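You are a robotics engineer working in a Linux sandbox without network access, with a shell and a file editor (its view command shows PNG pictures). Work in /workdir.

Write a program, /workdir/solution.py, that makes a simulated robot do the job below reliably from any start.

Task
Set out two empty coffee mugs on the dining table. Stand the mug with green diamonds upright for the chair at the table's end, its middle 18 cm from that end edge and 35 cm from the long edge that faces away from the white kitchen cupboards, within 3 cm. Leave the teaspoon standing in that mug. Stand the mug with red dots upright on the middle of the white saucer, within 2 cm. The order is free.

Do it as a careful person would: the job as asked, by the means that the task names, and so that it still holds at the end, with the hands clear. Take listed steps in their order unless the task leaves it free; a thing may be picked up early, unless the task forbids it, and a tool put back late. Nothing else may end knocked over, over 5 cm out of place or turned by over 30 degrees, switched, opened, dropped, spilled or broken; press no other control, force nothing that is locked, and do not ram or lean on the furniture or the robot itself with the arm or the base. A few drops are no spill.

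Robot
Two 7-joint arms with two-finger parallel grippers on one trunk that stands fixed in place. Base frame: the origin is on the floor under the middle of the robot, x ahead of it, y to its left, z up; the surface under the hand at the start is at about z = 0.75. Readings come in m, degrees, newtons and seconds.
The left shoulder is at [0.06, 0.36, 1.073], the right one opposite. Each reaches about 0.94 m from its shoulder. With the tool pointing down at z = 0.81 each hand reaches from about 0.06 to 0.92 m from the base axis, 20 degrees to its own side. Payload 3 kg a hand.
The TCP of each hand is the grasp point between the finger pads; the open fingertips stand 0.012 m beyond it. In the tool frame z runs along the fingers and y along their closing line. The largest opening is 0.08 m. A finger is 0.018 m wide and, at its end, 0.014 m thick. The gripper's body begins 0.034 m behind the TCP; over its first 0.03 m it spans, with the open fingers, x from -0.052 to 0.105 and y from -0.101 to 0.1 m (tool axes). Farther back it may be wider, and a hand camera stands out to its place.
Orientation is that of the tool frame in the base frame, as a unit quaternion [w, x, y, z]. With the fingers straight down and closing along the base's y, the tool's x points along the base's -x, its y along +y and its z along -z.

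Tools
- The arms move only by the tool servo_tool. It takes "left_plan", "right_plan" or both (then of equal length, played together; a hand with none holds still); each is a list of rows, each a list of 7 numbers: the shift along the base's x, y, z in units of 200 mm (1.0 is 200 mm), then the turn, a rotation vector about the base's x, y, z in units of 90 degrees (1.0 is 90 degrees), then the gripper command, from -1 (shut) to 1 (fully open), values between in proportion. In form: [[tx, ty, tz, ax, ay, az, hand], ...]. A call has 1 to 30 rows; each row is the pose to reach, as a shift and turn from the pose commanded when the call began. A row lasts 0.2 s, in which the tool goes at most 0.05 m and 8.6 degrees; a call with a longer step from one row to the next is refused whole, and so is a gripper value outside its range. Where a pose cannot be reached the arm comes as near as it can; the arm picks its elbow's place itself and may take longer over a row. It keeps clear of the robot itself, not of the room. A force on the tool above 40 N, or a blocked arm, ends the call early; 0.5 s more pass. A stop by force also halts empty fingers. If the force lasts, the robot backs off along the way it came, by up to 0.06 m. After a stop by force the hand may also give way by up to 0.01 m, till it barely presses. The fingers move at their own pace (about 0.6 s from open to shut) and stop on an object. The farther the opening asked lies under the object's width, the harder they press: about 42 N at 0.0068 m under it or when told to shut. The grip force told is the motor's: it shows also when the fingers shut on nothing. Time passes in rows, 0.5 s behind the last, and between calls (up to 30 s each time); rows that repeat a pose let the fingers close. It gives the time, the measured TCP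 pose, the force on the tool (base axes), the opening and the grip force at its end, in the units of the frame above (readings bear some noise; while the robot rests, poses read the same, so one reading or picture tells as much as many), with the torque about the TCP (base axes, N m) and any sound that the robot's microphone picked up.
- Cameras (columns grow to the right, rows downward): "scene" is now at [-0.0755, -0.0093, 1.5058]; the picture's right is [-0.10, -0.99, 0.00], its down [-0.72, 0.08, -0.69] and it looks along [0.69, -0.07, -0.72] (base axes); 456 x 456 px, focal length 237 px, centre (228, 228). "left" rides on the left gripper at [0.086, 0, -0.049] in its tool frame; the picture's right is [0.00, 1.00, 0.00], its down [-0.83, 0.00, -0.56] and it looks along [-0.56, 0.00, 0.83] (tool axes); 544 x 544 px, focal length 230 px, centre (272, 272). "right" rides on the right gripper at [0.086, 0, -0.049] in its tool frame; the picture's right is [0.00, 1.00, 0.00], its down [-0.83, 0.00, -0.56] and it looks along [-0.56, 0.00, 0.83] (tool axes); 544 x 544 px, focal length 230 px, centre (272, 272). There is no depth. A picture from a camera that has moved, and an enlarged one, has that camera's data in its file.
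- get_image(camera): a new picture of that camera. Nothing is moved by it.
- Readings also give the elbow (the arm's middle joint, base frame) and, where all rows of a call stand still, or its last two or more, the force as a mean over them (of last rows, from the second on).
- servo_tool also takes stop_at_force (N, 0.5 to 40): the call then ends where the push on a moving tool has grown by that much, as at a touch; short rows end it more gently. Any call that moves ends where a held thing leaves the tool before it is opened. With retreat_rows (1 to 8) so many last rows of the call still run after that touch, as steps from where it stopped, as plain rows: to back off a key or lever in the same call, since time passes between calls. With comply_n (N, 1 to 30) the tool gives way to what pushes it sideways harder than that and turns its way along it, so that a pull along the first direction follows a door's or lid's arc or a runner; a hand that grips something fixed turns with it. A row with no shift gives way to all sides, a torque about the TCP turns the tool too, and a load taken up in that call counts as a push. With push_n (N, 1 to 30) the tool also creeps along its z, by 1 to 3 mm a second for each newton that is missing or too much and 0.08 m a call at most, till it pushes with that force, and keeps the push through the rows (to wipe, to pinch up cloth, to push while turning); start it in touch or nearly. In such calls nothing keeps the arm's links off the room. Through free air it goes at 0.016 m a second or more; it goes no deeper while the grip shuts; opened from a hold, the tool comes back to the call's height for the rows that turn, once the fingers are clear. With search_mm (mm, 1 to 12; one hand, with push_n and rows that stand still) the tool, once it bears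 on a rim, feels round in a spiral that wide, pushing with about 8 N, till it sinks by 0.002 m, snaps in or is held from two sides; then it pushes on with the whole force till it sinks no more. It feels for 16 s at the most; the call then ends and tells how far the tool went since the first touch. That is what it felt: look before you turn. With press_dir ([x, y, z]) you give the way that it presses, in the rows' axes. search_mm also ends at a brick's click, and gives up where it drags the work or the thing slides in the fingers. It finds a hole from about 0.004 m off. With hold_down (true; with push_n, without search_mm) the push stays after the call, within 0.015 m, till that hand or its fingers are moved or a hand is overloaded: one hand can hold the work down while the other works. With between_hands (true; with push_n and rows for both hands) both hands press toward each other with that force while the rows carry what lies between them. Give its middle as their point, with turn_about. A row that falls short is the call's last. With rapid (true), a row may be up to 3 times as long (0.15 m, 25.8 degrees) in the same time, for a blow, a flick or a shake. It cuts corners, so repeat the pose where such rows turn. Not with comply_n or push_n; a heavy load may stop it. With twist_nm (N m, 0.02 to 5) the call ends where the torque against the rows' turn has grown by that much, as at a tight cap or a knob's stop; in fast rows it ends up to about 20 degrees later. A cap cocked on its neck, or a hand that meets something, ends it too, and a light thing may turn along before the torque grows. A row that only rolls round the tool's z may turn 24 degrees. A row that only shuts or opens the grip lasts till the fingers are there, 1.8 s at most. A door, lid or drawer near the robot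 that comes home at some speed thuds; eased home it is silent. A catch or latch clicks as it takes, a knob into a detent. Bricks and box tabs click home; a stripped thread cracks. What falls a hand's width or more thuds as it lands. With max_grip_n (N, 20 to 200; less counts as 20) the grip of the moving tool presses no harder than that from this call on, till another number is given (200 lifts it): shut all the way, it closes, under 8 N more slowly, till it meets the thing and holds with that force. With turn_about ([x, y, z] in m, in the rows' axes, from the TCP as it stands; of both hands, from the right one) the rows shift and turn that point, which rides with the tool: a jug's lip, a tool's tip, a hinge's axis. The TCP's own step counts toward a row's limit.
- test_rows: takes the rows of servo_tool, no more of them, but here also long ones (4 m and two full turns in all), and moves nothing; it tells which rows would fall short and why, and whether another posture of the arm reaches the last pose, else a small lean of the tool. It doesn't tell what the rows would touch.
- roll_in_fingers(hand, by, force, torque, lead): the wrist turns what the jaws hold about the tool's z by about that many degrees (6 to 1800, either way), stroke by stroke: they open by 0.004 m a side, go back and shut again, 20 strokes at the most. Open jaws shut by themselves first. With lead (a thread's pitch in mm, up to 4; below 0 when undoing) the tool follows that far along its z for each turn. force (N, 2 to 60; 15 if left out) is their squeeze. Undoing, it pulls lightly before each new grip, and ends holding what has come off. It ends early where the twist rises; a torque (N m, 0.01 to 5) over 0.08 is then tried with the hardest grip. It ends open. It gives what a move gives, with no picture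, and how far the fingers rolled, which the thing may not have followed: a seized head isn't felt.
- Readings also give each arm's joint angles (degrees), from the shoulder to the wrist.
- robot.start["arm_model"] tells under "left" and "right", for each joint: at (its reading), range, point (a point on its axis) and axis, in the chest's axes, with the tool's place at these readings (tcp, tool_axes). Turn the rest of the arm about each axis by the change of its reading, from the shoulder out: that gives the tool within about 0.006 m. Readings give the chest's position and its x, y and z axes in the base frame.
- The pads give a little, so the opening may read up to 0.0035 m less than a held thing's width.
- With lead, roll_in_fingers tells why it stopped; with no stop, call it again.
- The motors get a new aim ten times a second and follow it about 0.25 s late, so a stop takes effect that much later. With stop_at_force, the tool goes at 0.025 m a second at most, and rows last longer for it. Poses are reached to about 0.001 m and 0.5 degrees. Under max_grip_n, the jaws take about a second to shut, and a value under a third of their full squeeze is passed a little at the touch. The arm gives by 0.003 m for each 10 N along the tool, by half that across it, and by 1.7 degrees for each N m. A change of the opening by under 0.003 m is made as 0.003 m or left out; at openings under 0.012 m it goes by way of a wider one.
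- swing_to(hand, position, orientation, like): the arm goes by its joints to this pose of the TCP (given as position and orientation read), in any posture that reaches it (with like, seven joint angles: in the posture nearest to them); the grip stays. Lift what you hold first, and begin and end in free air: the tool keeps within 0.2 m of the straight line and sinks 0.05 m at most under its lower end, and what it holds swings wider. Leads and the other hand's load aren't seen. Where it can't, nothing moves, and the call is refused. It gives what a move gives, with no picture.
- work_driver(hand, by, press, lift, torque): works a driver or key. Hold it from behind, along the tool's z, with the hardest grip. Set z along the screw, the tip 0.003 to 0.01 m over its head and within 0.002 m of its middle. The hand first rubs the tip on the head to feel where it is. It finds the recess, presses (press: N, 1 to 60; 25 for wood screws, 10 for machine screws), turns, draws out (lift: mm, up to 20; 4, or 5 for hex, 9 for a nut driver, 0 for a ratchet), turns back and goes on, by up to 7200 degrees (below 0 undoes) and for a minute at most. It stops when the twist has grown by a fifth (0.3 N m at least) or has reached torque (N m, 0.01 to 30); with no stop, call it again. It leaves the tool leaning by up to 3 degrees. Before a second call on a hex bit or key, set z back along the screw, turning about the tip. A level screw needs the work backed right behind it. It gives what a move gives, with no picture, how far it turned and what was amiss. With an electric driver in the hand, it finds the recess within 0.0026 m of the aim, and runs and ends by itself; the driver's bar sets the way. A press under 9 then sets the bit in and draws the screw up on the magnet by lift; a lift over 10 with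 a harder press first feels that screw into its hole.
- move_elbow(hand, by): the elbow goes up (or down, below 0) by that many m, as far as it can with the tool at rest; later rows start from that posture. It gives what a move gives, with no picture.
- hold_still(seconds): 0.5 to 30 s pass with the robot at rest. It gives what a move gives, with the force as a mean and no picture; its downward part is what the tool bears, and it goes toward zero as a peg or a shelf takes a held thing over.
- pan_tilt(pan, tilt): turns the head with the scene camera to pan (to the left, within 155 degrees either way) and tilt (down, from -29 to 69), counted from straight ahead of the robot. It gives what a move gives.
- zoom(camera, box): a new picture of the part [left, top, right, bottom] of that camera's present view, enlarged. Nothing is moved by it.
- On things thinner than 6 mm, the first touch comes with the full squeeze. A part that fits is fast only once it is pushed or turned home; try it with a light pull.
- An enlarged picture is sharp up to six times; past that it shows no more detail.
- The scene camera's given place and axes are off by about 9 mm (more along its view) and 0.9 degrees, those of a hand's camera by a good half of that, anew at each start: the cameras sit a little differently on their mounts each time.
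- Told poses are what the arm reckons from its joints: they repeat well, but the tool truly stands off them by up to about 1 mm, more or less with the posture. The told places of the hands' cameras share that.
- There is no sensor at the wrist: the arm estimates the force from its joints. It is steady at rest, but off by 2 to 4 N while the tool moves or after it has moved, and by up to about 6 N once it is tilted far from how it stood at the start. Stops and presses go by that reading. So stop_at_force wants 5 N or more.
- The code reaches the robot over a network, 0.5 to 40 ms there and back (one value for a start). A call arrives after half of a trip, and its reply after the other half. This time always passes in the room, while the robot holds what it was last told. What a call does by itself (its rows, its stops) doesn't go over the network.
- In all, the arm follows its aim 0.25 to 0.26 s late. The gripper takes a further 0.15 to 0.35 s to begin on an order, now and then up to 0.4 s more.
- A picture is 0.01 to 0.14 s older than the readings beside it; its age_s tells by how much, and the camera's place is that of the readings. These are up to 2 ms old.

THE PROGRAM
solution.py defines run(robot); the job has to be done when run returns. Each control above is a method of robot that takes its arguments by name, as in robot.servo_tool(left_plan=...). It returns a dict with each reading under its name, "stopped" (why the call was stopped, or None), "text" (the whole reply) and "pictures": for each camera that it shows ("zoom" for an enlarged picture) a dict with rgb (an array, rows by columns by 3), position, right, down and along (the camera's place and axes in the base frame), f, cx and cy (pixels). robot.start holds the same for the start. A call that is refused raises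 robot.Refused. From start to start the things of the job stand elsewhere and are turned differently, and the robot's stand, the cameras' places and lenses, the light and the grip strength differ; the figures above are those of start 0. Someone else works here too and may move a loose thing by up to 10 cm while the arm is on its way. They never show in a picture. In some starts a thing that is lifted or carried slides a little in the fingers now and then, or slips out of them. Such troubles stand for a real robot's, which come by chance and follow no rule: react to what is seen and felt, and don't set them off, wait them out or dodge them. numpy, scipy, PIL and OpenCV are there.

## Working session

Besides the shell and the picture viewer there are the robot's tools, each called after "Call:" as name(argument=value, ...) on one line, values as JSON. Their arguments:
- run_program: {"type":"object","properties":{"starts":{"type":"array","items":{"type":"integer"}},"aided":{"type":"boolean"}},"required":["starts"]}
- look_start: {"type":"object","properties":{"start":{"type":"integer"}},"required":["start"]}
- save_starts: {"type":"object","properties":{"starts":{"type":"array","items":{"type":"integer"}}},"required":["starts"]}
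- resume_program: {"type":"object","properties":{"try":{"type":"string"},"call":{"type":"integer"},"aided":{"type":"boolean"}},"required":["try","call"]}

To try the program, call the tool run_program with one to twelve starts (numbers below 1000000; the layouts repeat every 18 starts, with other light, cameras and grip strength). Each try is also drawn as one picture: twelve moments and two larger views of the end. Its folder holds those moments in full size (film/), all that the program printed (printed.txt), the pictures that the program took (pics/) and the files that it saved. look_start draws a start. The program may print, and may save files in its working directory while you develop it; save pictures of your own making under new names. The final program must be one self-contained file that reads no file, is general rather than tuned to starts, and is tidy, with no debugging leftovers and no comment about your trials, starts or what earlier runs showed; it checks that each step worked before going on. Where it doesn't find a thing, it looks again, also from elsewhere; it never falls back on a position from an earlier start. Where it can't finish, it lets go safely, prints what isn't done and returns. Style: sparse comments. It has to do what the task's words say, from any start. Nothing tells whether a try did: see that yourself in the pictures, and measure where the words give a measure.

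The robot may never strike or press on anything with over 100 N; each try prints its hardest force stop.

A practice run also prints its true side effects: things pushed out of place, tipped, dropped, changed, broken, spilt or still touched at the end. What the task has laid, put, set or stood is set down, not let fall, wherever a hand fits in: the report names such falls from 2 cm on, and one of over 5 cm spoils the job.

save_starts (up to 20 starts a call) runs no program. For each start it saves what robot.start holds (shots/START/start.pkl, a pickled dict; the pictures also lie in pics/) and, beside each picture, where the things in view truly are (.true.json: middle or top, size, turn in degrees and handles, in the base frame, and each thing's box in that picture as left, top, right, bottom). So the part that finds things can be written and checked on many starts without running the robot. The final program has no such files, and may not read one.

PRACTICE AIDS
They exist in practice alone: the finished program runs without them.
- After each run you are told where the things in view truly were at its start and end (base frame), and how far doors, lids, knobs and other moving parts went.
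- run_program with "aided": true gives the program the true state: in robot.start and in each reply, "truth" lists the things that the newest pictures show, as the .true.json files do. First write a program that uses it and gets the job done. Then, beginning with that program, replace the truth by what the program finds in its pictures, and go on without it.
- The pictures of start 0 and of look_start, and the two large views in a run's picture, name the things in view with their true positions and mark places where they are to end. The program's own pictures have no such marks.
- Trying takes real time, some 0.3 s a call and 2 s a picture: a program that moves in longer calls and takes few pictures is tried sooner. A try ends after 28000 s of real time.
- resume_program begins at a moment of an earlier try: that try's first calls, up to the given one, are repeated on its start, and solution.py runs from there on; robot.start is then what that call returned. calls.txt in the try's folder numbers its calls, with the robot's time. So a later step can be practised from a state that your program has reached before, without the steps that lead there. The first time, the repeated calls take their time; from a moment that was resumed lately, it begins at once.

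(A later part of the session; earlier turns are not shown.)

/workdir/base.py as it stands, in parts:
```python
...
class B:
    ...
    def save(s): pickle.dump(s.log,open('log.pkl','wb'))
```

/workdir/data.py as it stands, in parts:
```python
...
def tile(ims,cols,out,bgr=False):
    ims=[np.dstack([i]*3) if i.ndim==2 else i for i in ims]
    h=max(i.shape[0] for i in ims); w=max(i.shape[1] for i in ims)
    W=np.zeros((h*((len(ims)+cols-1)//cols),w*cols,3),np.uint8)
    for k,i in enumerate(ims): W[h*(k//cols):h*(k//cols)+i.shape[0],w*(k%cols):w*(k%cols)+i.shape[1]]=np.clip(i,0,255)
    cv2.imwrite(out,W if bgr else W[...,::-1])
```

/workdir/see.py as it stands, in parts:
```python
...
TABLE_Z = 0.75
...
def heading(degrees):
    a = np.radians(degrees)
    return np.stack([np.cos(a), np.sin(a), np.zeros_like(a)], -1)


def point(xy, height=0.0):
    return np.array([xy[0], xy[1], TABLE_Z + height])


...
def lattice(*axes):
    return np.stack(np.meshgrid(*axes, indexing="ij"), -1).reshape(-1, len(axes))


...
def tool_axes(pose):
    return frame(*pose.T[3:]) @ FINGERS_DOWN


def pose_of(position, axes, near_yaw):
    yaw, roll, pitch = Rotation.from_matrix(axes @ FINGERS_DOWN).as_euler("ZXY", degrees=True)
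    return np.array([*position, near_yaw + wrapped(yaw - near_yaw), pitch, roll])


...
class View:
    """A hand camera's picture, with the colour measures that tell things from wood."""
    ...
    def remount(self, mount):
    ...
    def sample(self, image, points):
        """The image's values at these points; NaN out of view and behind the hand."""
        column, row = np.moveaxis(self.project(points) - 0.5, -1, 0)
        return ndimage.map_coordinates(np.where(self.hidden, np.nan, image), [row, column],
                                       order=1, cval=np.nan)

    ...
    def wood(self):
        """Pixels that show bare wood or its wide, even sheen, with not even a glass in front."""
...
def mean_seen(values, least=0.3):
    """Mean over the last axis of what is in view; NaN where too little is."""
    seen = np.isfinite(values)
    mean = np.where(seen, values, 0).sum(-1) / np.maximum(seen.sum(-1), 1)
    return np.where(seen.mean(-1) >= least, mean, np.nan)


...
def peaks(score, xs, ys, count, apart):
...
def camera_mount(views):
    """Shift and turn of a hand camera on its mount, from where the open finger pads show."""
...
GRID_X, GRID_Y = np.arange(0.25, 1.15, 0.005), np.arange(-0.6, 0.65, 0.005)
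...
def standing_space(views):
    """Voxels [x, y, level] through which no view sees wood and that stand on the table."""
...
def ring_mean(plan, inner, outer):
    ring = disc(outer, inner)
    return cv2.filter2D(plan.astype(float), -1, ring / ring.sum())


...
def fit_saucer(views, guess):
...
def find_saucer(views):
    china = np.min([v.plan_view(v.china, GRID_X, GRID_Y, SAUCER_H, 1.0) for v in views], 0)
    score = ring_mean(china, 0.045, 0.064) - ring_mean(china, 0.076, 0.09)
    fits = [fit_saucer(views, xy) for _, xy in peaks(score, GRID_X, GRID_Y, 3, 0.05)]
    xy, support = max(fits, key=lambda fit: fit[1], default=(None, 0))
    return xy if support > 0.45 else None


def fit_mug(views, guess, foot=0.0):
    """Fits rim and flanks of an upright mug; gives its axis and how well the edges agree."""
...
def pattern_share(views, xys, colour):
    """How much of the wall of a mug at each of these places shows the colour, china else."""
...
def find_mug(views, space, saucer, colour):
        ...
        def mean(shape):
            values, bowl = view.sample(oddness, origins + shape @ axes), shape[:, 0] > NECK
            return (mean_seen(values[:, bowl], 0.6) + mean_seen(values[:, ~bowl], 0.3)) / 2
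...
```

View /tmp/m506.png

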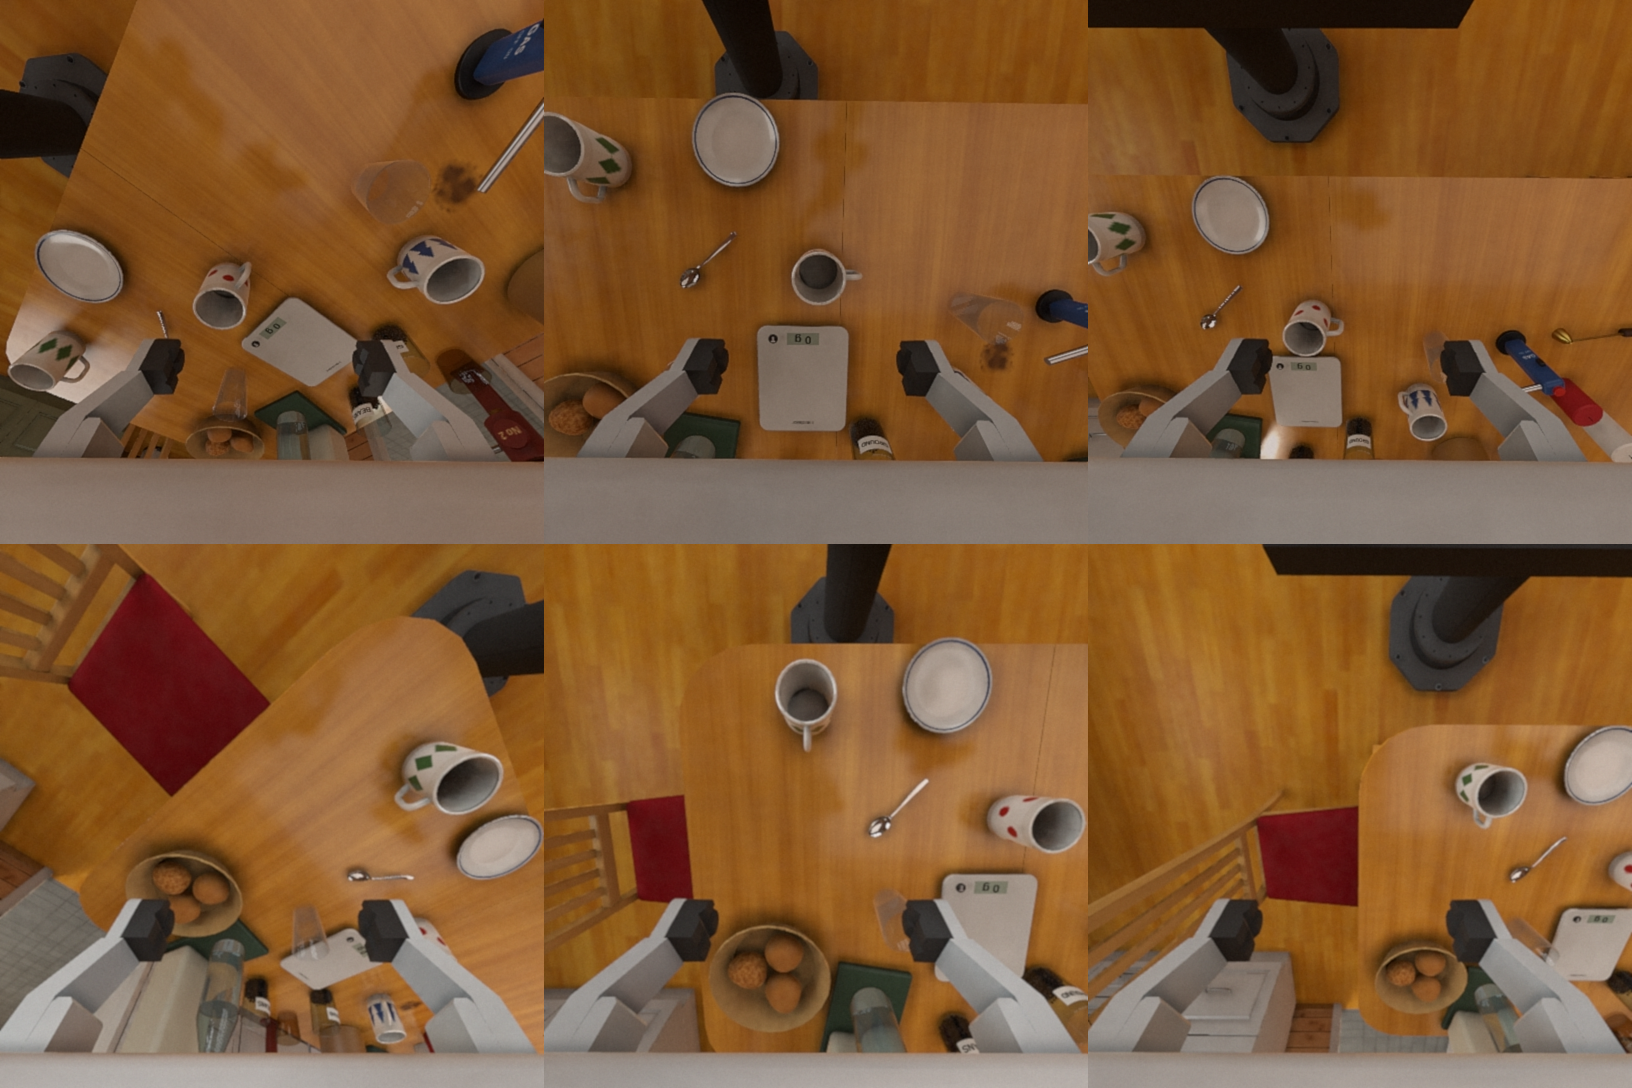

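```bash
cd /workdir && cat data.py lv.py t_see.py t_all.py debug_tail.py; ls src; ls runs | tr '\n' ' '; nproc; sed -n 955,1040p solution.py
```

```text
import pickle,glob,numpy as np,cv2
def load(s):
    f=glob.glob(f'/workdir/runs/00[56]_start{s}/log.pkl')[0]
    L=pickle.load(open(f,'rb')); T=L[0]['T0']
    top=np.array(T['east half dining table top']['top'][:2])
    G={'top':top}
    for n,k in(('diamond mug','diamond'),('dotted mug','dotted')):
        a=np.radians(T[n]['yaw']); G[k]=np.array(T[n]['centre'][:2])-0.016*np.array([np.cos(a),np.sin(a)]); G[k+'_yaw']=T[n]['yaw']
    G['saucer']=np.array(T['saucer']['centre'][:2]); G['spoon']=np.array(T['teaspoon']['centre'][:2]); G['spoon_yaw']=T['teaspoon']['yaw']
    G['glass']=top+[-0.11,-0.33]
    return L,G
def start(s): return pickle.load(open(f'/workdir/shots/{s}/start.pkl','rb'))
def tile(ims,cols,out,bgr=False):
    ims=[np.dstack([i]*3) if i.ndim==2 else i for i in ims]
    h=max(i.shape[0] for i in ims); w=max(i.shape[1] for i in ims)
    W=np.zeros((h*((len(ims)+cols-1)//cols),w*cols,3),np.uint8)
    for k,i in enumerate(ims): W[h*(k//cols):h*(k//cols)+i.shape[0],w*(k%cols):w*(k%cols)+i.shape[1]]=np.clip(i,0,255)
    cv2.imwrite(out,W if bgr else W[...,::-1])
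import pickle,sys,glob,numpy as np
from data import tile
def L(run): return pickle.load(open(glob.glob(f'/workdir/runs/{run}/log.pkl')[0],'rb'))
def views(D,idx):
    import see
    return [see.View(D['views'][i]['pic'],D['views'][i]['pose'],D['views'][i]['opening'],D['mounts'][D['views'][i]['side']]) for i in idx]
def surveys(D):
    out=[];cur=[]
    for i,v in enumerate(D['views']):
        if v['tag']=='gather_views':
            cur.append(i)
            if len(cur)==6: out.append(cur);cur=[]
    return out
def main():
    D=L(sys.argv[1]); idx=eval('list(np.r_['+sys.argv[2]+'])')
    tile([D['views'][i]['pic']['rgb'] for i in idx],int(sys.argv[3]) if len(sys.argv)>3 else 3,'/tmp/m.png')
def truth(D,idx):
    T={}
    for i in idx:
        for t in D['views'][i]['truth'] or []: T.setdefault(t['name'],t)
    return T
def allsurveys(pat='01*'):
    for f in sorted(glob.glob(f'/workdir/runs/{pat}/log.pkl')):
        r=f.split('/')[-2]; D=L(r)
        for k,idx in enumerate(surveys(D)):
            T=truth(D,idx)
            if T: yield r,k,D,idx,T
def axis(t): 
    a=np.radians(t['yaw']); return np.array(t['centre'][:2])-0.016*np.array([np.cos(a),np.sin(a)])
if __name__=='__main__': main()
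import sys,time,warnings; from data import *; import see; from see import *; from base import quat_R
np.set_printoptions(precision=1,suppress=True,linewidth=200)
def views(L):
    V=[]
    for p in L:
        h=p['cam']
        if h=='scene': continue
        v=View(p,pose_of(p['read'][h+'_position'],quat_R(p['read'][h+'_orientation']),0),p['read'][h+'_gripper_width'],np.zeros(6)); v.h=h; v.tag=p['tag']; V.append(v)
    for h in('left','right'):
        m=camera_mount([v for v in V[:6] if v.h==h]); assert m is not None
        for v in V:
            if v.h==h: v.remount(m)
    return V
if __name__=='__main__':
  o=[]
  for s in map(int,sys.argv[1:]):
    L,G=load(s); t=time.time(); V=views(L); S=V[:6]
    sp=standing_space(S); sa=find_saucer(S); out=[s]
    out+=['sau',(sa-G['saucer'])*1e3,round(fit_saucer(S,sa)[1],2)]
    M=[]; MM=[]
    for n,c,k in(('diamond','green',6),('dotted','red',7)):
        m=find_mug(S,sp,c); M.append(m.xy); MM.append(m); xy,su=fit_mug([V[k]],m.xy)
        out+=[n[:3],(m.xy-G[n])*1e3,round(fit_mug(S,m.xy)[1],2),round(pattern_share(S,m.xy[None],c)[0],2),int(wrapped(m.handle-G[n+'_yaw'])),(xy-G[n])*1e3,round(su,2)]
    T=find_table(S,[sa]+M); out+=['tab',(T.spot(.35,.18)-G['top']-[-.21,-.52])*1e3,T.yaw]
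    known=np.vstack([saucer_points(sa)]+[m.points() for m in MM]); C=find_clutter(S,sp,known); q=find_spoon(S,T,np.vstack([C,known])); su=np.mean(sorted(fit_spoon(v,q)[1] for v in S)[-3:]); fp=find_spoon(S,T,np.vstack([C,known,q.points(),Mug(q.xy,0).points()]));out+=['FP',fp and (fp.xy*100,np.mean(sorted(fit_spoon(v,fp)[1] for v in S)[-3:]))]; q2,su2=fit_spoon(V[8],q)
    out+=['sp',(q.xy-G['spoon'])*1e3,int(wrapped(q.yaw-G['spoon_yaw'])),round(su,2),(q2.xy-G['spoon'])*1e3,int(wrapped(q2.yaw-G['spoon_yaw'])),round(su2,2),round(time.time()-t)]
    print(*out)
    H=(sp*(LEVELS+.005)).max(2); im=cv2.applyColorMap(np.clip(H/0.2*255,0,255).astype(np.uint8),cv2.COLORMAP_JET); im[H==0]=0
    g=G['glass']; cv2.circle(im,(int((g[1]+.6)/.005),int((g[0]-.25)/.005)),7,(255,255,255),1)
    o.append(cv2.resize(im[::-1,::-1],None,fx=1.5,fy=1.5,interpolation=cv2.INTER_NEAREST))
  tile(o,4,'/tmp/m.png',True)
import sys,time
from lv import *; from see import *
from multiprocessing import Pool
np.set_printoptions(precision=1,suppress=True,linewidth=200)
def one(f):
    r=f.split('/')[-2]; D=L(r); out=[]; n=0; E=[]
    for k,idx in enumerate(surveys(D)):
        T=truth(D,idx)
        if not T: continue
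        V=views(D,idx); sp=standing_space(V); sa=find_saucer(V); n+=1
        if sa is None: out.append(f'{r} {k} no saucer'); continue
        for nm,c in(('diamond mug','green'),('dotted mug','red')):
            m=find_mug(V,sp,sa,c)
            if m is None: out.append(f'{r} {k} {nm} none'); continue
            if nm not in T: continue
            e=distance(m.xy,axis(T[nm])); h=abs(wrapped(m.handle-T[nm]['yaw'])); E.append((e*1e3,h))
            if e>0.007 or h>20: out.append(f'{r} {k} {nm} err {e*1e3:.0f} handle {h:.0f}')
    return n,out,E
if __name__=='__main__':
    with Pool(2) as p: R=p.map(one,sorted(glob.glob(f'/workdir/runs/{sys.argv[1]}/log.pkl')),1)
    print(sum(r[0] for r in R),'surveys'); print('\n'.join(x for r in R for x in r[1]))
    E=np.vstack([r[2] for r in R if r[2]]); print(np.percentile(E,[50,90,99,100],axis=0).T)


# ======== DEBUG WRAPPER (development only) ========
import pickle as _pk, sys as _sys, time as _time
np.set_printoptions(precision=3, suppress=True, linewidth=200)
_LOG, _EV = [], []
def _say(*a):
    _EV.append(' '.join(str(x) for x in a))
_look = Arm.look
def _dlook(self):
    r = self.robot.get_image(camera=self.side); p = r["pictures"][self.side]
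    _LOG.append(dict(pic=dict(p), pose=self.pose, opening=self.width, side=self.side, tag=_sys._getframe(1).f_code.co_name,
                     truth=r.get('truth') or self.reply.get('truth'), ev=len(_EV), joints=self.read('joint angles')))
    _say('look', len(_LOG)-1, self.side, _LOG[-1]['tag'])
    return View(p, self.pose, self.width, self.mount)
Arm.look = _dlook
_servo = Arm.servo
def _dservo(self, rows, **o):
    _servo(self, rows, **o)
    _say('  servo', self.side[0], len(rows), 't', self.reply['clock'], self.pose, 'w', self.width, 'F', self.read('ft_force'), 'j', np.round(self.read('joint angles')).astype(int), (self.reply['stopped'] or '')[:90], self.reply.get('sound') or '')
Arm.servo = _dservo
def _wrap(name, show):
    f = globals()[name]
    def g(*a, **k):
        t = _time.process_time(); r = f(*a, **k)
        if _sys._getframe(1).f_code.co_name not in ('find_mug', 'find_spoon', 'find_saucer', '<genexpr>', '<listcomp>'):
            _say(name, show(r), f'{_time.process_time()-t:.1f}s')
        return r
    globals()[name] = g
def _sp(p): return f"{p.cost:.1f}" + ('' if p.arm is None else f" {p.arm.side} {p.grasp} {p.release} {p.hold or ''}" + (f" lift {p.route[0][2]-p.grasp[2]:.3f} via {p.route[1][:2]}" if p.route else ''))
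for _n in ('fit_mug', 'fit_saucer', 'fit_spoon', 'fit_hold', 'find_mug', 'find_saucer', 'find_spoon', 'find_table'): _wrap(_n, repr)
for _n in ('plan_mug', 'plan_spoon_into', 'plan_spoon_aside', 'plan_spoon_slide'): _wrap(_n, _sp)
def _step(name):
    f = getattr(Job, name)
    def g(self, plan, *a):
        _say('STEP', name); print(name.replace('move_','')[:5], f'{plan.cost:.0f}{plan.arm.side[0]}', end='; ')
        try: return f(self, plan, *a)
        except Setback as e:
            _say('SETBACK', e); raise
    setattr(Job, name, g)
for _n in ('move_dotted', 'move_diamond', 'lay_spoon_aside', 'stand_spoon', 'slide_spoon'): _step(_n)
_init = Job.__init__
def _dinit(self, robot):
    _init(self, robot); globals()['_JOB'] = self
Job.__init__ = _dinit
_te = Arm.tidy_elbow
def _dte(self):
    j = np.round(self.read('joint angles')); _te(self)
    if np.abs(j - self.read('joint angles')).max() > 1 or abs(j[2]-self.rest[2]) > 15: _say('  elbow', self.side[0], j, np.round(self.read('joint angles')), self.pose)
Arm.tidy_elbow = _dte
_sv = Job.survey
def _dsv(self, views):
    try: sc = _sv(self, views)
    except Impasse as e:
        _say('IMPASSE', e); print('IMP', e, end='; '); raise
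    _say('SURVEY', len(views), sc.undone(self.corrections),
         'err', np.round(1e3*(sc.dotted.xy - sc.saucer)), round(1e3*sc.dotted.miss(sc.saucer)), np.round(1e3*(sc.diamond.xy - sc.goal)), round(1e3*sc.diamond.miss(sc.goal)))
    return sc
Job.survey = _dsv
_run = run
def run(robot):
    try: _run(robot)
    except SystemExit: pass
    finally:
        _pk.dump(dict(views=_LOG, mounts={a.side: a.mount for a in _JOB.arms}), open('log.pkl', 'wb'))
        open('events.txt', 'w').write('\n'.join(_EV))
a_head.py
b_see.py
c_move.py
d_plan.py
e_job.py
002_start15 003_start0 004_start0 005_start0 005_start1 005_start2 005_start3 005_start4 005_start5 005_start6 005_start7 005_start8 006_start10 006_start11 006_start12 006_start13 006_start14 006_start15 006_start16 006_start17 006_start9 007_start4 008_start22 008_start4 008_start40 009_start5 010_start5 011_start1 011_start10 011_start2 011_start4 011_start6 011_start8 012_start0 012_start11 012_start12 012_start13 012_start3 012_start9 013_start2 014_start14 014_start15 014_start16 014_start18 014_start21 014_start27 014_start31 014_start7 015_start17 015_start18 015_start27 015_start31 015_start36 015_start39 015_start45 015_start49 015_start58 015_start63 015_start72 015_start81 016_start2 017_start2 018_start36 018_start39 018_start45 018_start49 018_start58 018_start63 018_start72 018_start81 019_start36 019_start39 019_start45 019_start49 019_start63 019_start72 020_start100 020_start101 020_start91 020_start92 020_start94 020_start95 020_start96 020_start97 020_start98 021_start102 021_start103 021_start104 021_start105 021_start106 021_start107 021_start90 021_start93 021_start99 022_start200 022_start201 022_start202 022_start203 022_start204 022_start205 022_start206 022_start207 022_start208 023_start317 023_start318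 023_start319 023_start320 023_start321 023_start322 023_start323 023_start324 023_start325 024_start322 024_start323 025_start322 026_start100 027_start102 028_start327 028_start333 028_start340 028_start342 028_start346 028_start352 028_start354 028_start355 029_start354 030_start354 031_start354 032_start354 033_start500 033_start501 033_start502 033_start503 033_start504 033_start505 033_start506 033_start507 033_start508 2
        plans += [replace(pinch, cost=pinch.cost + cost + abs(pinch.grasp[3] - release[3]) / 120,
                          release=release)
                  for release, cost in zip(releases, room.crowding(pinch.shape, releases))]
    plans = [replace(plan, leap=leap) for plan, leap in product(cheapest(plans, 250), LEAPS)]
    for plan in plans:
        plan.cost += 12 * (min(plan.leap, distance(plan.grasp, plan.release)) - LEAPS[0])
    plans = cheapest(with_strain(plans, with_mug, spoon_path), 60)
    for plan in plans:
        path = spoon_path(plan)
        plan.cost += max(with_mug.crowding(plan.shape, between(path[2:-2], 0.03)).max(),
                         room.crowding(plan.shape, between(path[-3:-1], 0.03)).max())
    return least(plans)


def open_places(arms, room, spoon, mug):
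    """Places on the open table from which the spoon goes well into the mug, with their costs."""
    room, hand, plans = room.plus(mug.points()), hand_shape(0.05), []
    for x, y, yaw in lattice(np.arange(0.44, 0.78, 0.04), np.arange(-0.32, 0.26, 0.04),
                             np.arange(100, 301, 40)):
        place = Spoon(np.array([x, y]), yaw)
        clear = room.gaps_at(place.points(), 0.015).min()
        if clear < TIGHTEST or room.table.inset(place.xy) < 0.09:
            continue
        grasp = LEANING_HOLD.pose(place)
        clear = min(clear, room.gaps(hand, [grasp, *way_up(LEANING_HOLD, grasp, grasp)[1:3]]).min())
        cost = 2 * crowding(clear) + brink(room.table, place) + 3 * distance(place.xy, spoon.xy)
        for arm in arms:
            release = hanging_pose(LEANING_HOLD, mug, -80 * arm.outward)
            plans.append(Plan(cost, arm, arm.unwound(grasp), release, place, LEANING_HOLD))
    costs = {}
    for plan in cheapest(with_strain(cheapest(plans, 700), room, spoon_path), 200):
        costs.setdefault(id(plan.shape), (plan.shape, plan.cost))
    return list(costs.values())


def plan_spoon_aside(arms, room, spoon, places):
    """Chooses a free pinch of the spoon and a place to lay it. Only the bowl bears a skew well."""
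    pinches = [(BOWL, skew, (skew / 45) ** 2) for skew in range(-45, 46, 15)]
    pinches += [(along, skew, 1 + abs(skew) / 3)
                for along, skew in product((0.003, -0.012, -0.025, -0.04), (0, -20, 20, -40, 40))]
    holds = [(Hold(along, pitch, flip, skew), cost + abs(pitch) / 25 + (skew * pitch / 400) ** 2)
             for (along, skew, cost), pitch, flip in product(
                 pinches, (0, -12, -22, 15, 30), (False, True))]
    plans = []
    for pinch, (place, cost) in product(spoon_pinches(arms, room, spoon, holds), places):
        release = pinch.arm.unwound(replace(pinch.hold, skew=0.0).pose(place))
        cost += room.crowding(pinch.shape, [release])[0] + abs(pinch.grasp[3] - release[3]) / 120
        plans.append(replace(pinch, cost=pinch.cost + cost, release=release))
    return with_route(plans, room, 0.018)


@dataclass
class Press:
    """Shut fingertips set on top of the spoon."""
    along: float
    pitch: float
    skew: float
    opening: float = 0.0

    def pose(self, spoon):
        yaw, height = spoon.yaw + self.skew, np.interp(self.along, SPOON[:, 0], SPOON[:, 2]) + 0.002
        lowest = frame(yaw, self.pitch) @ [0.009 * np.sign(self.pitch), 0, -0.012]
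        tcp = point(spoon.xy, height) + self.along * heading(spoon.yaw) - lowest
        return np.array([*tcp, yaw, self.pitch, 0])


def open_slides(room, spoon):
    """The best straight shifts of the spoon into the open, with their costs."""
    tightest, slides = min(room.gaps_at(spoon.points()).min(), TIGHTEST) - 0.002, []
    for length, bearing in product((0.05, 0.09, 0.14), np.arange(0.0, 360, 22.5)):
        shift = length * heading(bearing)
        end = replace(spoon, xy=spoon.xy + shift[:2])
        swept = np.linspace(spoon.points(), end.points(), 12)
        if room.gaps_at(swept).min() >= tightest and room.table.inset(end.points()).min() > 0.04:
            cost = 200 * (ROOMY - room.gaps_at(end.points(), 0.05).min()) + brink(room.table, end)
            slides.append((cost + 20 * distance(end.xy, BETWEEN_HANDS), np.r_[shift, 0, 0, 0]))
    return sorted(slides, key=lambda slide: slide[0])[:8]


def plan_spoon_slide(arms, room, spoon):
    """Chooses a press and a slide for a spoon that is too hemmed in to be pinched."""
    hand, slides, plans = hand_shape(0.0), open_slides(room, spoon), []
    for along, pitch, skew in product(
            (BOWL, 0.016, -0.02, -0.05), (0, -22, 22, 35), range(0, 360, 15)):
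        press = Press(along, pitch, skew)
        pose = press.pose(spoon)
```

```bash
cd /workdir && cat > fv.py <<'E'
"""Survey views from the saved pictures of any run (no log needed)."""
import glob, json, numpy as np, pickle
from PIL import Image
import see
_D = pickle.load(open('/workdir/runs/028_start327/log.pkl','rb'))['views'][0]
_A = see.tool_axes(_D['pose']); _C = np.stack([_D['pic'][k] for k in ('right','down','along')],1)
CAM_R = _A.T @ _C; CAM_P = _A.T @ (np.array(_D['pic']['position']) - _D['pose'][:3])
def pics(run):
    out = []
    for f in sorted(glob.glob(f'/workdir/runs/{run}/pics/*_[lr]*.json')):
        if '.true' in f or '/000_' in f: continue
        p = json.load(open(f)); p['file'] = f[:-5] + '.png'; p['side'] = 'left' if 'left' in f else 'right'
        C = np.stack([p['right'], p['down'], p['along']], 1); A = C @ CAM_R.T
        p['pose'] = see.pose_of(np.array(p['position']) - A @ CAM_P, A, 0.0); out.append(p)
    return out
def load(p):
    if 'rgb' not in p: p['rgb'] = np.array(Image.open(p['file']).convert('RGB'))
    return p
def first(run, n=6, mod=see, alter=None):
    P = [load(p) for p in pics(run)[:n]]
    if alter: P = [dict(p, rgb=alter(p)) for p in P]
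    V = [mod.View(p, p['pose'], 0.08, np.zeros(6)) for p in P]
    for s in ('left','right'):
        own = [v for v, p in zip(V, P) if p['side'] == s]; m = mod.camera_mount(own[:3])
        for v in own: v.remount(m); v.m = m
    return V
E
cat > t_506.py <<'E'
from fv import *; from see import *; from data import tile
np.set_printoptions(precision=3,suppress=True,linewidth=200)
V=first('033_start506'); print([v.m for v in V[::3]])
sp=standing_space(V); sa=find_saucer(V); print(sa, fit_saucer(V,sa))
for c,xy in (('green',np.array([.509,-.129])),('red',np.array([.687,.227]))):
    print(c, find_mug(V,sp,sa,c), fit_mug(V,xy), pattern_share(V,xy[None],c), [ (round(fit_mug([v],xy)[1],2), round(pattern_share([v],xy[None],c)[0],2)) for v in V])
tile([v.china*255 for v in V]+[v.wood()*255 for v in V],6,'/tmp/m.png')
E
python t_506.py; python -c "
from PIL import Image
im=Image.open('/tmp/m.png'); im.resize((im.width//2,im.height//2)).save('/tmp/m.png')"
```

```text
[array([ 0.001,  0.001, -0.007, -0.001, -0.002, -0.006]), array([ 0.002, -0.003,  0.003,  0.002,  0.   , -0.002])]
[0.478 0.091] (array([0.478, 0.091]), 0.8332650979359946)
green None (array([ 0.509, -0.129]), 0.7944829678425482) [0.481] [(0.41, np.float64(0.35)), (0.76, np.float64(0.21)), (0.22, np.float64(0.39)), (0.85, np.float64(0.84)), (0.96, np.float64(0.0)), (0.82, np.float64(0.94))]
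red Mug(xy=array([0.686, 0.227]), handle=np.float64(92.0), foot=0.0) (array([0.686, 0.227]), 0.7995738172316595) [0.543] [(0.81, np.float64(0.29)), (0.93, np.float64(0.0)), (0.75, np.float64(0.43)), (0.0, np.float64(0.0)), (0.88, np.float64(0.81)), (0.0, np.float64(0.91))]
```

View /tmp/m.png

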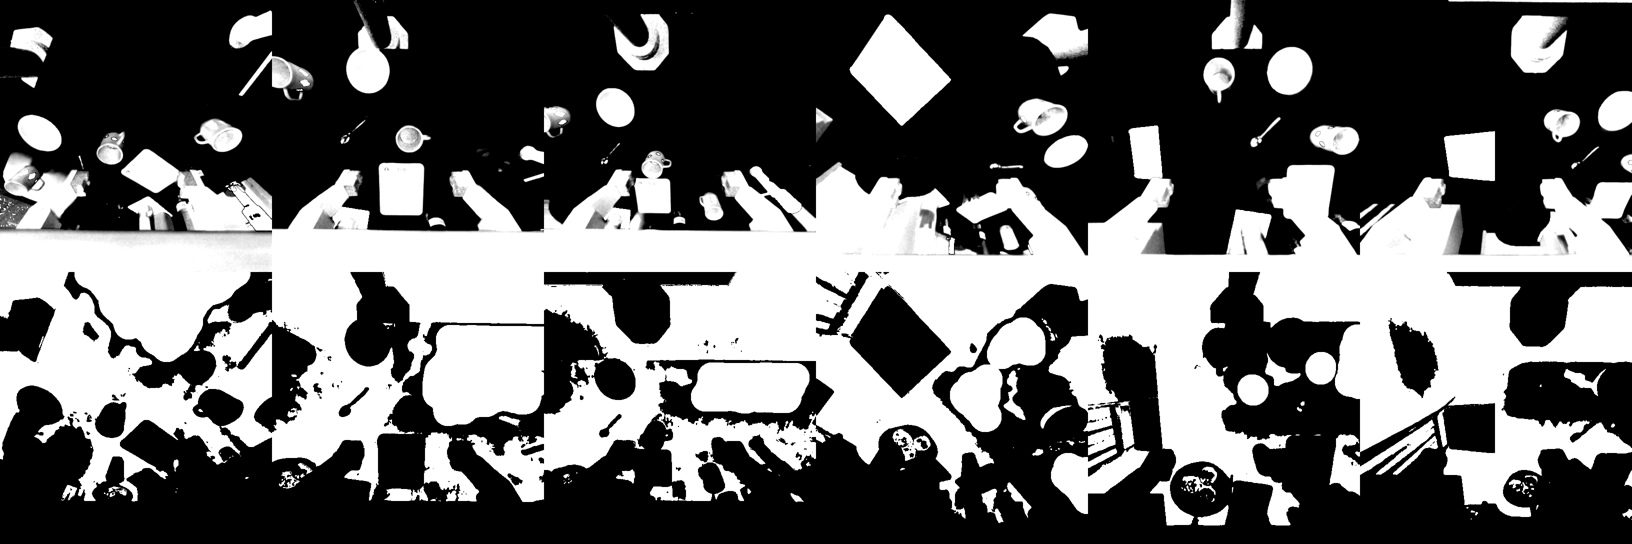

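```bash
cd /workdir && cat >> t_506.py <<'E'
body = sp[..., 3:8].mean(2)
score0 = np.maximum(ring_mean(body, 0.0, 0.036) - 0.65, 0) * (2 - ring_mean(body, 0.048, 0.065))
score=score0.copy(); i, j = np.nonzero(score)
sh=np.zeros_like(score); sh[i,j]=pattern_share(V, np.c_[GRID_X[i], GRID_Y[j]], 'green'); score*=sh
for ij,xy in peaks(score, GRID_X, GRID_Y, 12, 0.02):
    f=fit_mug(V,xy); print(xy, score[ij], score0[ij], sh[ij], f, pattern_share(V,f[0][None],'green'))
a,b=np.argmin(abs(GRID_X-.509)),np.argmin(abs(GRID_Y+.129)); print(score[a,b],score0[a,b],sh[a,b], ring_mean(body,0,0.036)[a,b])
up=lambda im: cv2.resize(im[::-1,::-1].astype(np.float32),None,fx=2,fy=2,interpolation=cv2.INTER_NEAREST)
tile([up(body*255),up(score0/score0.max()*255),up(sh*255),up(score/score.max()*255)],2,'/tmp/m.png')
E
python t_506.py
```

```text
[array([ 0.001,  0.001, -0.007, -0.001, -0.002, -0.006]), array([ 0.002, -0.003,  0.003,  0.002,  0.   , -0.002])]
[0.478 0.091] (array([0.478, 0.091]), 0.8332650979359946)
green None (array([ 0.509, -0.129]), 0.7944829678425482) [0.481] [(0.41, np.float64(0.35)), (0.76, np.float64(0.21)), (0.22, np.float64(0.39)), (0.85, np.float64(0.84)), (0.96, np.float64(0.0)), (0.82, np.float64(0.94))]
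red Mug(xy=array([0.686, 0.227]), handle=np.float64(92.0), foot=0.0) (array([0.686, 0.227]), 0.7995738172316595) [0.543] [(0.81, np.float64(0.29)), (0.93, np.float64(0.0)), (0.75, np.float64(0.43)), (0.0, np.float64(0.0)), (0.88, np.float64(0.81)), (0.0, np.float64(0.91))]
[ 1.04 -0.01] 0.42900187277377927 0.4690496368038737 0.9146193475322105 (array([ 1.056, -0.019]), 0.10328559429048126) [0.857]
[1.06 0.  ] 0.40398948965264514 0.439872881355932 0.9184232690301927 (array([1.077, 0.001]), 0.05839792716543417) [0.872]
[ 1.055 -0.025] 0.36543300505303933 0.42533898305084733 0.8591570949643087 (array([ 1.056, -0.019]), 0.10709763952082409) [0.855]
[1.08  0.005] 0.3552695401492901 0.4197033898305085 0.8464776524506054 (array([1.077, 0.001]), 0.05916448420545719) [0.872]
[ 1.145 -0.07 ] 0.3348629186467799 0.4360169491525424 0.7680043615222552 (array([ 1.126, -0.06 ]), 0.009723377804418176) [0.802]
[ 1.075 -0.015] 0.3317297600079777 0.36720338983050854 0.9033951461098861 (array([1.077, 0.002]), 0.0588037982191499) [0.87]
[ 1.07 -0.04] 0.3215423780756777 0.4116949152542371 0.7810210089116917 (array([ 1.089, -0.056]), 0.03100678442834734) [0.717]
[ 1.125 -0.065] 0.31924822464575214 0.40872881355932206 0.7810758969147574 (array([ 1.111, -0.046]), 0.03681183958554769) [0.816]
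[ 0.51 -0.13] 0.3165491233988828 0.6596610169491519 0.4798663484207118 (array([ 0.509, -0.129]), 0.7943824079101175) [0.481]
[1.04 0.01] 0.3128324655171484 0.3431855984840508 0.911554758996354 (array([1.026, 0.028]), 0.14797169099819024) [0.18]
[ 1.105 -0.055] 0.31061579147669943 0.3820338983050845 0.8130581941936681 (array([ 1.101, -0.053]), 0.03725301151698058) [0.811]
[ 1.09  -0.035] 0.3033652401842553 0.3583050847457628 0.8466674158406367 (array([ 1.102, -0.053]), 0.03870005992439774) [0.818]
0.3165491233988828 0.6596610169491519 0.4798663484207118 0.9999999999999997
```

View /tmp/m.png

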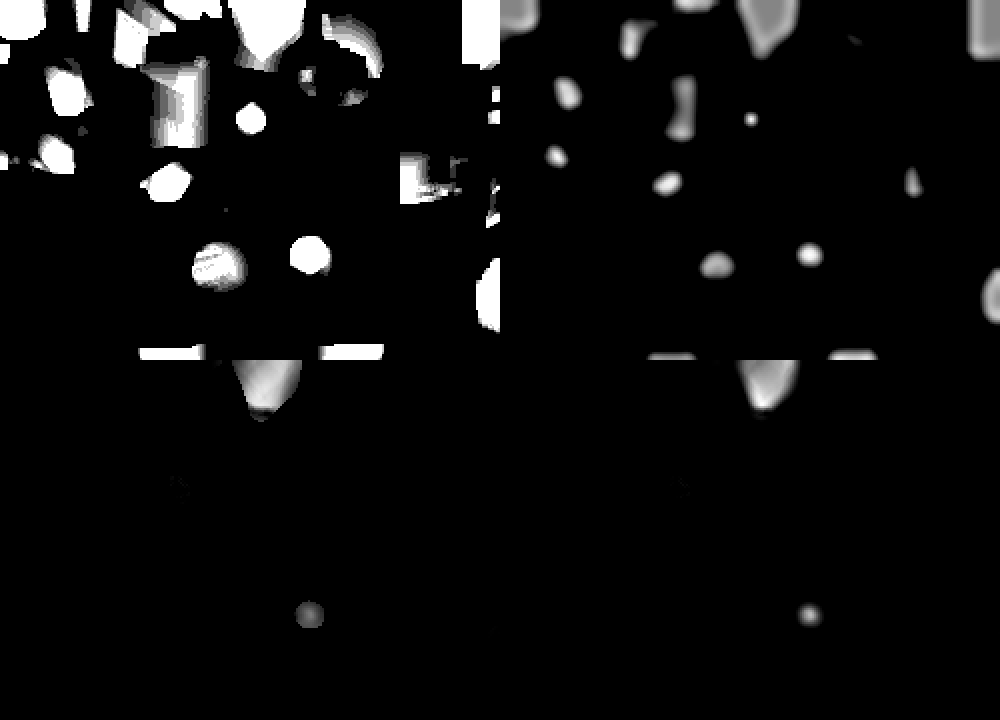

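```bash
cd /workdir && cat > t_cast.py <<'E'
from fv import *; from see import *; import os
np.set_printoptions(precision=2,suppress=True,linewidth=200)
runs={}
for r in sorted(os.listdir('runs')):
    if r[:3]>='011' and len(pics(r))>=6 and not r.startswith(('013','016','017','024','025','026','027','029','030','031','032')): runs[r.split('start')[1]]=r
rows=[]
for s,r in runs.items():
    try: V=first(r)
    except Exception as e: print(r,e); continue
    sa=find_saucer(V)
    if sa is None: print(r,'no saucer'); continue
    pts=point(sa,0.01)+np.array([q*heading(a) for q in (0.01,0.025,0.04) for a in range(0,360,20)])
    ahead = lattice(np.linspace(0.5, 0.95, 30), np.linspace(-0.3, 0.4, 40), [TABLE_Z])
    for h,own in (('l',V[:3]),('r',V[3:])):
        palm=np.array([np.median(v.rgb[-18:-4,150:400].reshape(-1,3),0) for v in own])
        fing=np.mean([np.median(v.rgb[~v.hidden&False|v.hidden].reshape(-1,3),0) for v in own],0)
        sb=np.nanmedian(np.hstack([v.sample(v.blueness,pts) for v in own])); sg=np.nanmedian(np.hstack([v.sample(v.greenness,pts) for v in own])); sl=np.exp(np.nanmedian(np.hstack([v.sample(v.light,pts) for v in own])))/3
        wb=np.nanpercentile(np.hstack([v.sample(v.blueness,ahead) for v in own]),15); wg=np.nanmedian(np.hstack([v.sample(v.greenness,ahead) for v in own]))
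        rows.append((r,h,*(palm[:,2]/palm[:,0]),(palm[:,1]/palm[:,0]).mean(),palm.mean(),fing[2]/fing[0],sb,sg,sl,wb,wg))
pickle.dump((runs,rows),open('/tmp/cast.pkl','wb'))
R=sorted(rows,key=lambda r:r[8]); print(len(runs)); print('palm b x3, palm g, palm L, fing b, saucer b g L, wood b g')
for r in R[:10]+R[-6:]: print(r[0],r[1],np.array(r[2:]))
A=np.array([r[2:] for r in rows]); print(np.nanpercentile(A,[0,5,50,95,100],axis=0)); print(np.corrcoef(A[np.isfinite(A).all(1)].T))
E
time python t_cast.py
```

```text
82
palm b x3, palm g, palm L, fing b, saucer b g L, wood b g
022_start204 l [  0.73   0.82   0.84   0.87 148.39   0.7    0.76   0.85 160.67   0.19   0.61]
033_start506 l [  0.76   0.85   0.87   0.9  124.04   0.81   0.76   0.87 124.29   0.19   0.61]
023_start323 l [  0.71   0.82   0.84   0.87 184.42   0.68   0.79   0.88 204.52   0.21   0.64]
023_start317 l [  0.78   0.87   0.89   0.9  200.67   0.83   0.8    0.88 187.9    0.21   0.62]
028_start327 r [  0.82   0.82   0.82   0.9  167.49   0.73   0.8    0.89 204.74   0.22   0.67]
020_start96 l [  0.77   0.87   0.9    0.89 155.4    0.83   0.8    0.87 158.87   0.21   0.62]
022_start208 l [  0.78   0.88   0.89   0.9  160.69   0.79   0.8    0.87 172.15   0.21   0.61]
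028_start346 r [  0.89   0.9    0.87   0.93 201.52   0.83   0.81   0.88 202.24   0.23   0.66]
022_start205 l [  0.74   0.85   0.87   0.87 185.07   0.68   0.81   0.87 210.06   0.22   0.63]
028_start333 l [  0.63   0.54   0.7    0.76 128.82   0.64   0.81   0.89 178.43   0.22   0.64]
023_start320 r [  1.09   1.07   1.05   1.04 192.62   1.02   0.99   1.01 214.73   0.28   0.74]
012_start11 l [  0.68   0.92   0.87   0.91 227.3    0.75   1.     1.   257.2    0.25   0.69]
015_start31 r [  1.09   1.09   1.07   1.04 176.21   1.01   1.     1.   196.98   0.29   0.75]
021_start90 r [  1.05   1.03   1.01   1.02 196.91   0.95   1.01   1.01 205.     0.28   0.75]
012_start11 r [  0.95   0.98   0.96   0.98 173.     0.9    1.01   1.01 209.45   0.29   0.75]
022_start207 l [  1.     1.13   1.14   1.07 180.8    0.98   1.03   1.04 184.91   0.29   0.76]
[[  0.63   0.29   0.69   0.76  98.3    0.64   0.76   0.85 124.29   0.19   0.61]
 [  0.71   0.37   0.75   0.82 114.58   0.7    0.81   0.88 159.01   0.22   0.64]
 [  0.88   0.95   0.96   0.95 175.72   0.85   0.88   0.93 193.27   0.24   0.68]
 [  1.05   1.05   1.04   1.02 217.99   0.99   0.96   0.98 229.42   0.28   0.73]
 [  1.09   1.13   1.14   1.07 240.63   1.04   1.03   1.04 257.2    0.29   0.76]]
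[[ 1.    0.56  0.65  0.8   0.51  0.86  0.56  0.5   0.14  0.66  0.67]
 [ 0.56  1.    0.87  0.89  0.72  0.69  0.3   0.26 -0.    0.29  0.26]
 [ 0.65  0.87  1.    0.91  0.58  0.8   0.52  0.45 -0.05  0.46  0.39]
 [ 0.8   0.89  0.91  1.    0.68  0.86  0.52  0.53  0.06  0.52  0.56]
 [ 0.51  0.72  0.58  0.68  1.    0.56  0.21  0.2   0.58  0.33  0.32]
 [ 0.86  0.69  0.8   0.86  0.56  1.    0.58  0.52  0.07  0.59  0.57]
 [ 0.56  0.3   0.52  0.52  0.21  0.58  1.    0.92  0.24  0.9   0.82]
 [ 0.5   0.26  0.45  0.53  0.2   0.52  0.92  1.    0.26  0.81  0.88]
 [ 0.14 -0.   -0.05  0.06  0.58  0.07  0.24  0.26  1.    0.41  0.4 ]
 [ 0.66  0.29  0.46  0.52  0.33  0.59  0.9   0.81  0.41  1.    0.89]
 [ 0.67  0.26  0.39  0.56  0.32  0.57  0.82  0.88  0.4   0.89  1.  ]]
real	0m35.881s
user	0m29.377s
sys	0m0.656s
```

```bash
cd /workdir && cat > t_cast2.py <<'E'
from fv import *; from see import *
np.set_printoptions(precision=2,suppress=True,linewidth=200)
for r in ('033_start506','022_start204','022_start207','028_start333'):
    V=first(r,18 if '506' in r else 6); sa=find_saucer(V[:6])
    pts=point(sa,0.01)+np.array([q*heading(a) for q in (0.01,0.025,0.04) for a in range(0,360,20)])
    print(r); print(np.array([[mean_seen(v.sample(im,pts)) for v in V] for im in (v.blueness for v in V[:0])]) if 0 else '', np.array([mean_seen(v.sample(v.blueness,pts)) for v in V])); print('',np.array([mean_seen(v.sample(v.greenness,pts)) for v in V]))
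E
python t_cast2.py; grep -n "View(" src/*.py debug_tail.py lv.py; grep -n "mount" src/*.py; cat build.sh; grep -h "table top top" -o runs/*/printed.txt | head -1; python - <<'E'
import sys; sys.path.insert(0,'/workdir')
from data import *
print(sorted({tuple(load(s)[1]['top']) for s in range(18)}))
print(np.round([[max(load(s)[1][k][0] for s in range(18)) for k in ('diamond','dotted','saucer','spoon')]],2))
E
```

```text
033_start506
 [0.77 0.76 0.76 0.85 0.84 0.85 0.78 0.76 0.76 0.84 0.85 0.85 0.77 0.76 0.76 0.85 0.84 0.85]
 [0.87 0.86 0.87 0.92 0.91 0.91 0.87 0.86 0.87 0.91 0.91 0.91 0.87 0.86 0.86 0.91 0.91 0.91]
022_start204
 [0.75 0.76 0.76 0.88 0.89  nan]
 [0.85 0.86 0.85 0.93 0.94  nan]
022_start207
 [1.05 1.03 1.03 0.89 0.88 0.87]
 [1.05 1.04 1.04 0.94 0.94 0.93]
028_start333
 [0.82 0.81 0.81 0.9  0.89 0.88]
 [0.9  0.89 0.89 0.96 0.95 0.95]
src/c_move.py:88:        return View(picture, self.pose, self.width, self.mount)
debug_tail.py:15:    return View(p, self.pose, self.width, self.mount)
lv.py:6:    return [see.View(D['views'][i]['pic'],D['views'][i]['pose'],D['views'][i]['opening'],D['mounts'][D['views'][i]['side']]) for i in idx]
src/b_see.py:47:    def __init__(self, picture, pose, opening, mount):
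src/b_see.py:61:        self.remount(mount)
src/b_see.py:63:    def remount(self, mount):
src/b_see.py:65:        self.position = position + axes @ mount[:3]
src/b_see.py:66:        self.axes = axes @ Rotation.from_rotvec(mount[3:]).as_matrix()
src/b_see.py:162:def camera_mount(views):
src/b_see.py:163:    """Shift and turn of a hand camera on its mount, from where the open finger pads show."""
src/b_see.py:168:    view = views[0].remount(np.zeros(6))
src/b_see.py:177:        return np.r_[2 * (view.remount(x * spread).project(pads) - seen).ravel(), x]
src/c_move.py:18:        self.grip, self.yaw, self.mount, self.tried = 1.0, 0.0, np.zeros(6), []
src/c_move.py:88:        return View(picture, self.pose, self.width, self.mount)
src/e_job.py:78:            if not arm.mount.any():
src/e_job.py:79:                arm.mount = camera_mount(own)
src/e_job.py:80:            views += [v.remount(arm.mount) for v in own]
#!/bin/bash
cd /workdir; cat src/[a-e]_*.py > see.py
if [ "$1" = final ]; then cp see.py solution.py; else cat see.py debug_tail.py > solution.py; fi
python3 -c "import solution"
[(np.float64(0.91), np.float64(0.3)), (np.float64(0.91), np.float64(0.35)), (np.float64(0.96), np.float64(0.25)), (np.float64(0.96), np.float64(0.3)), (np.float64(0.96), np.float64(0.35)), (np.float64(1.01), np.float64(0.25)), (np.float64(1.01), np.float64(0.3)), (np.float64(1.01), np.float64(0.35))]
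[[0.68 0.76 0.62 0.82]]
```

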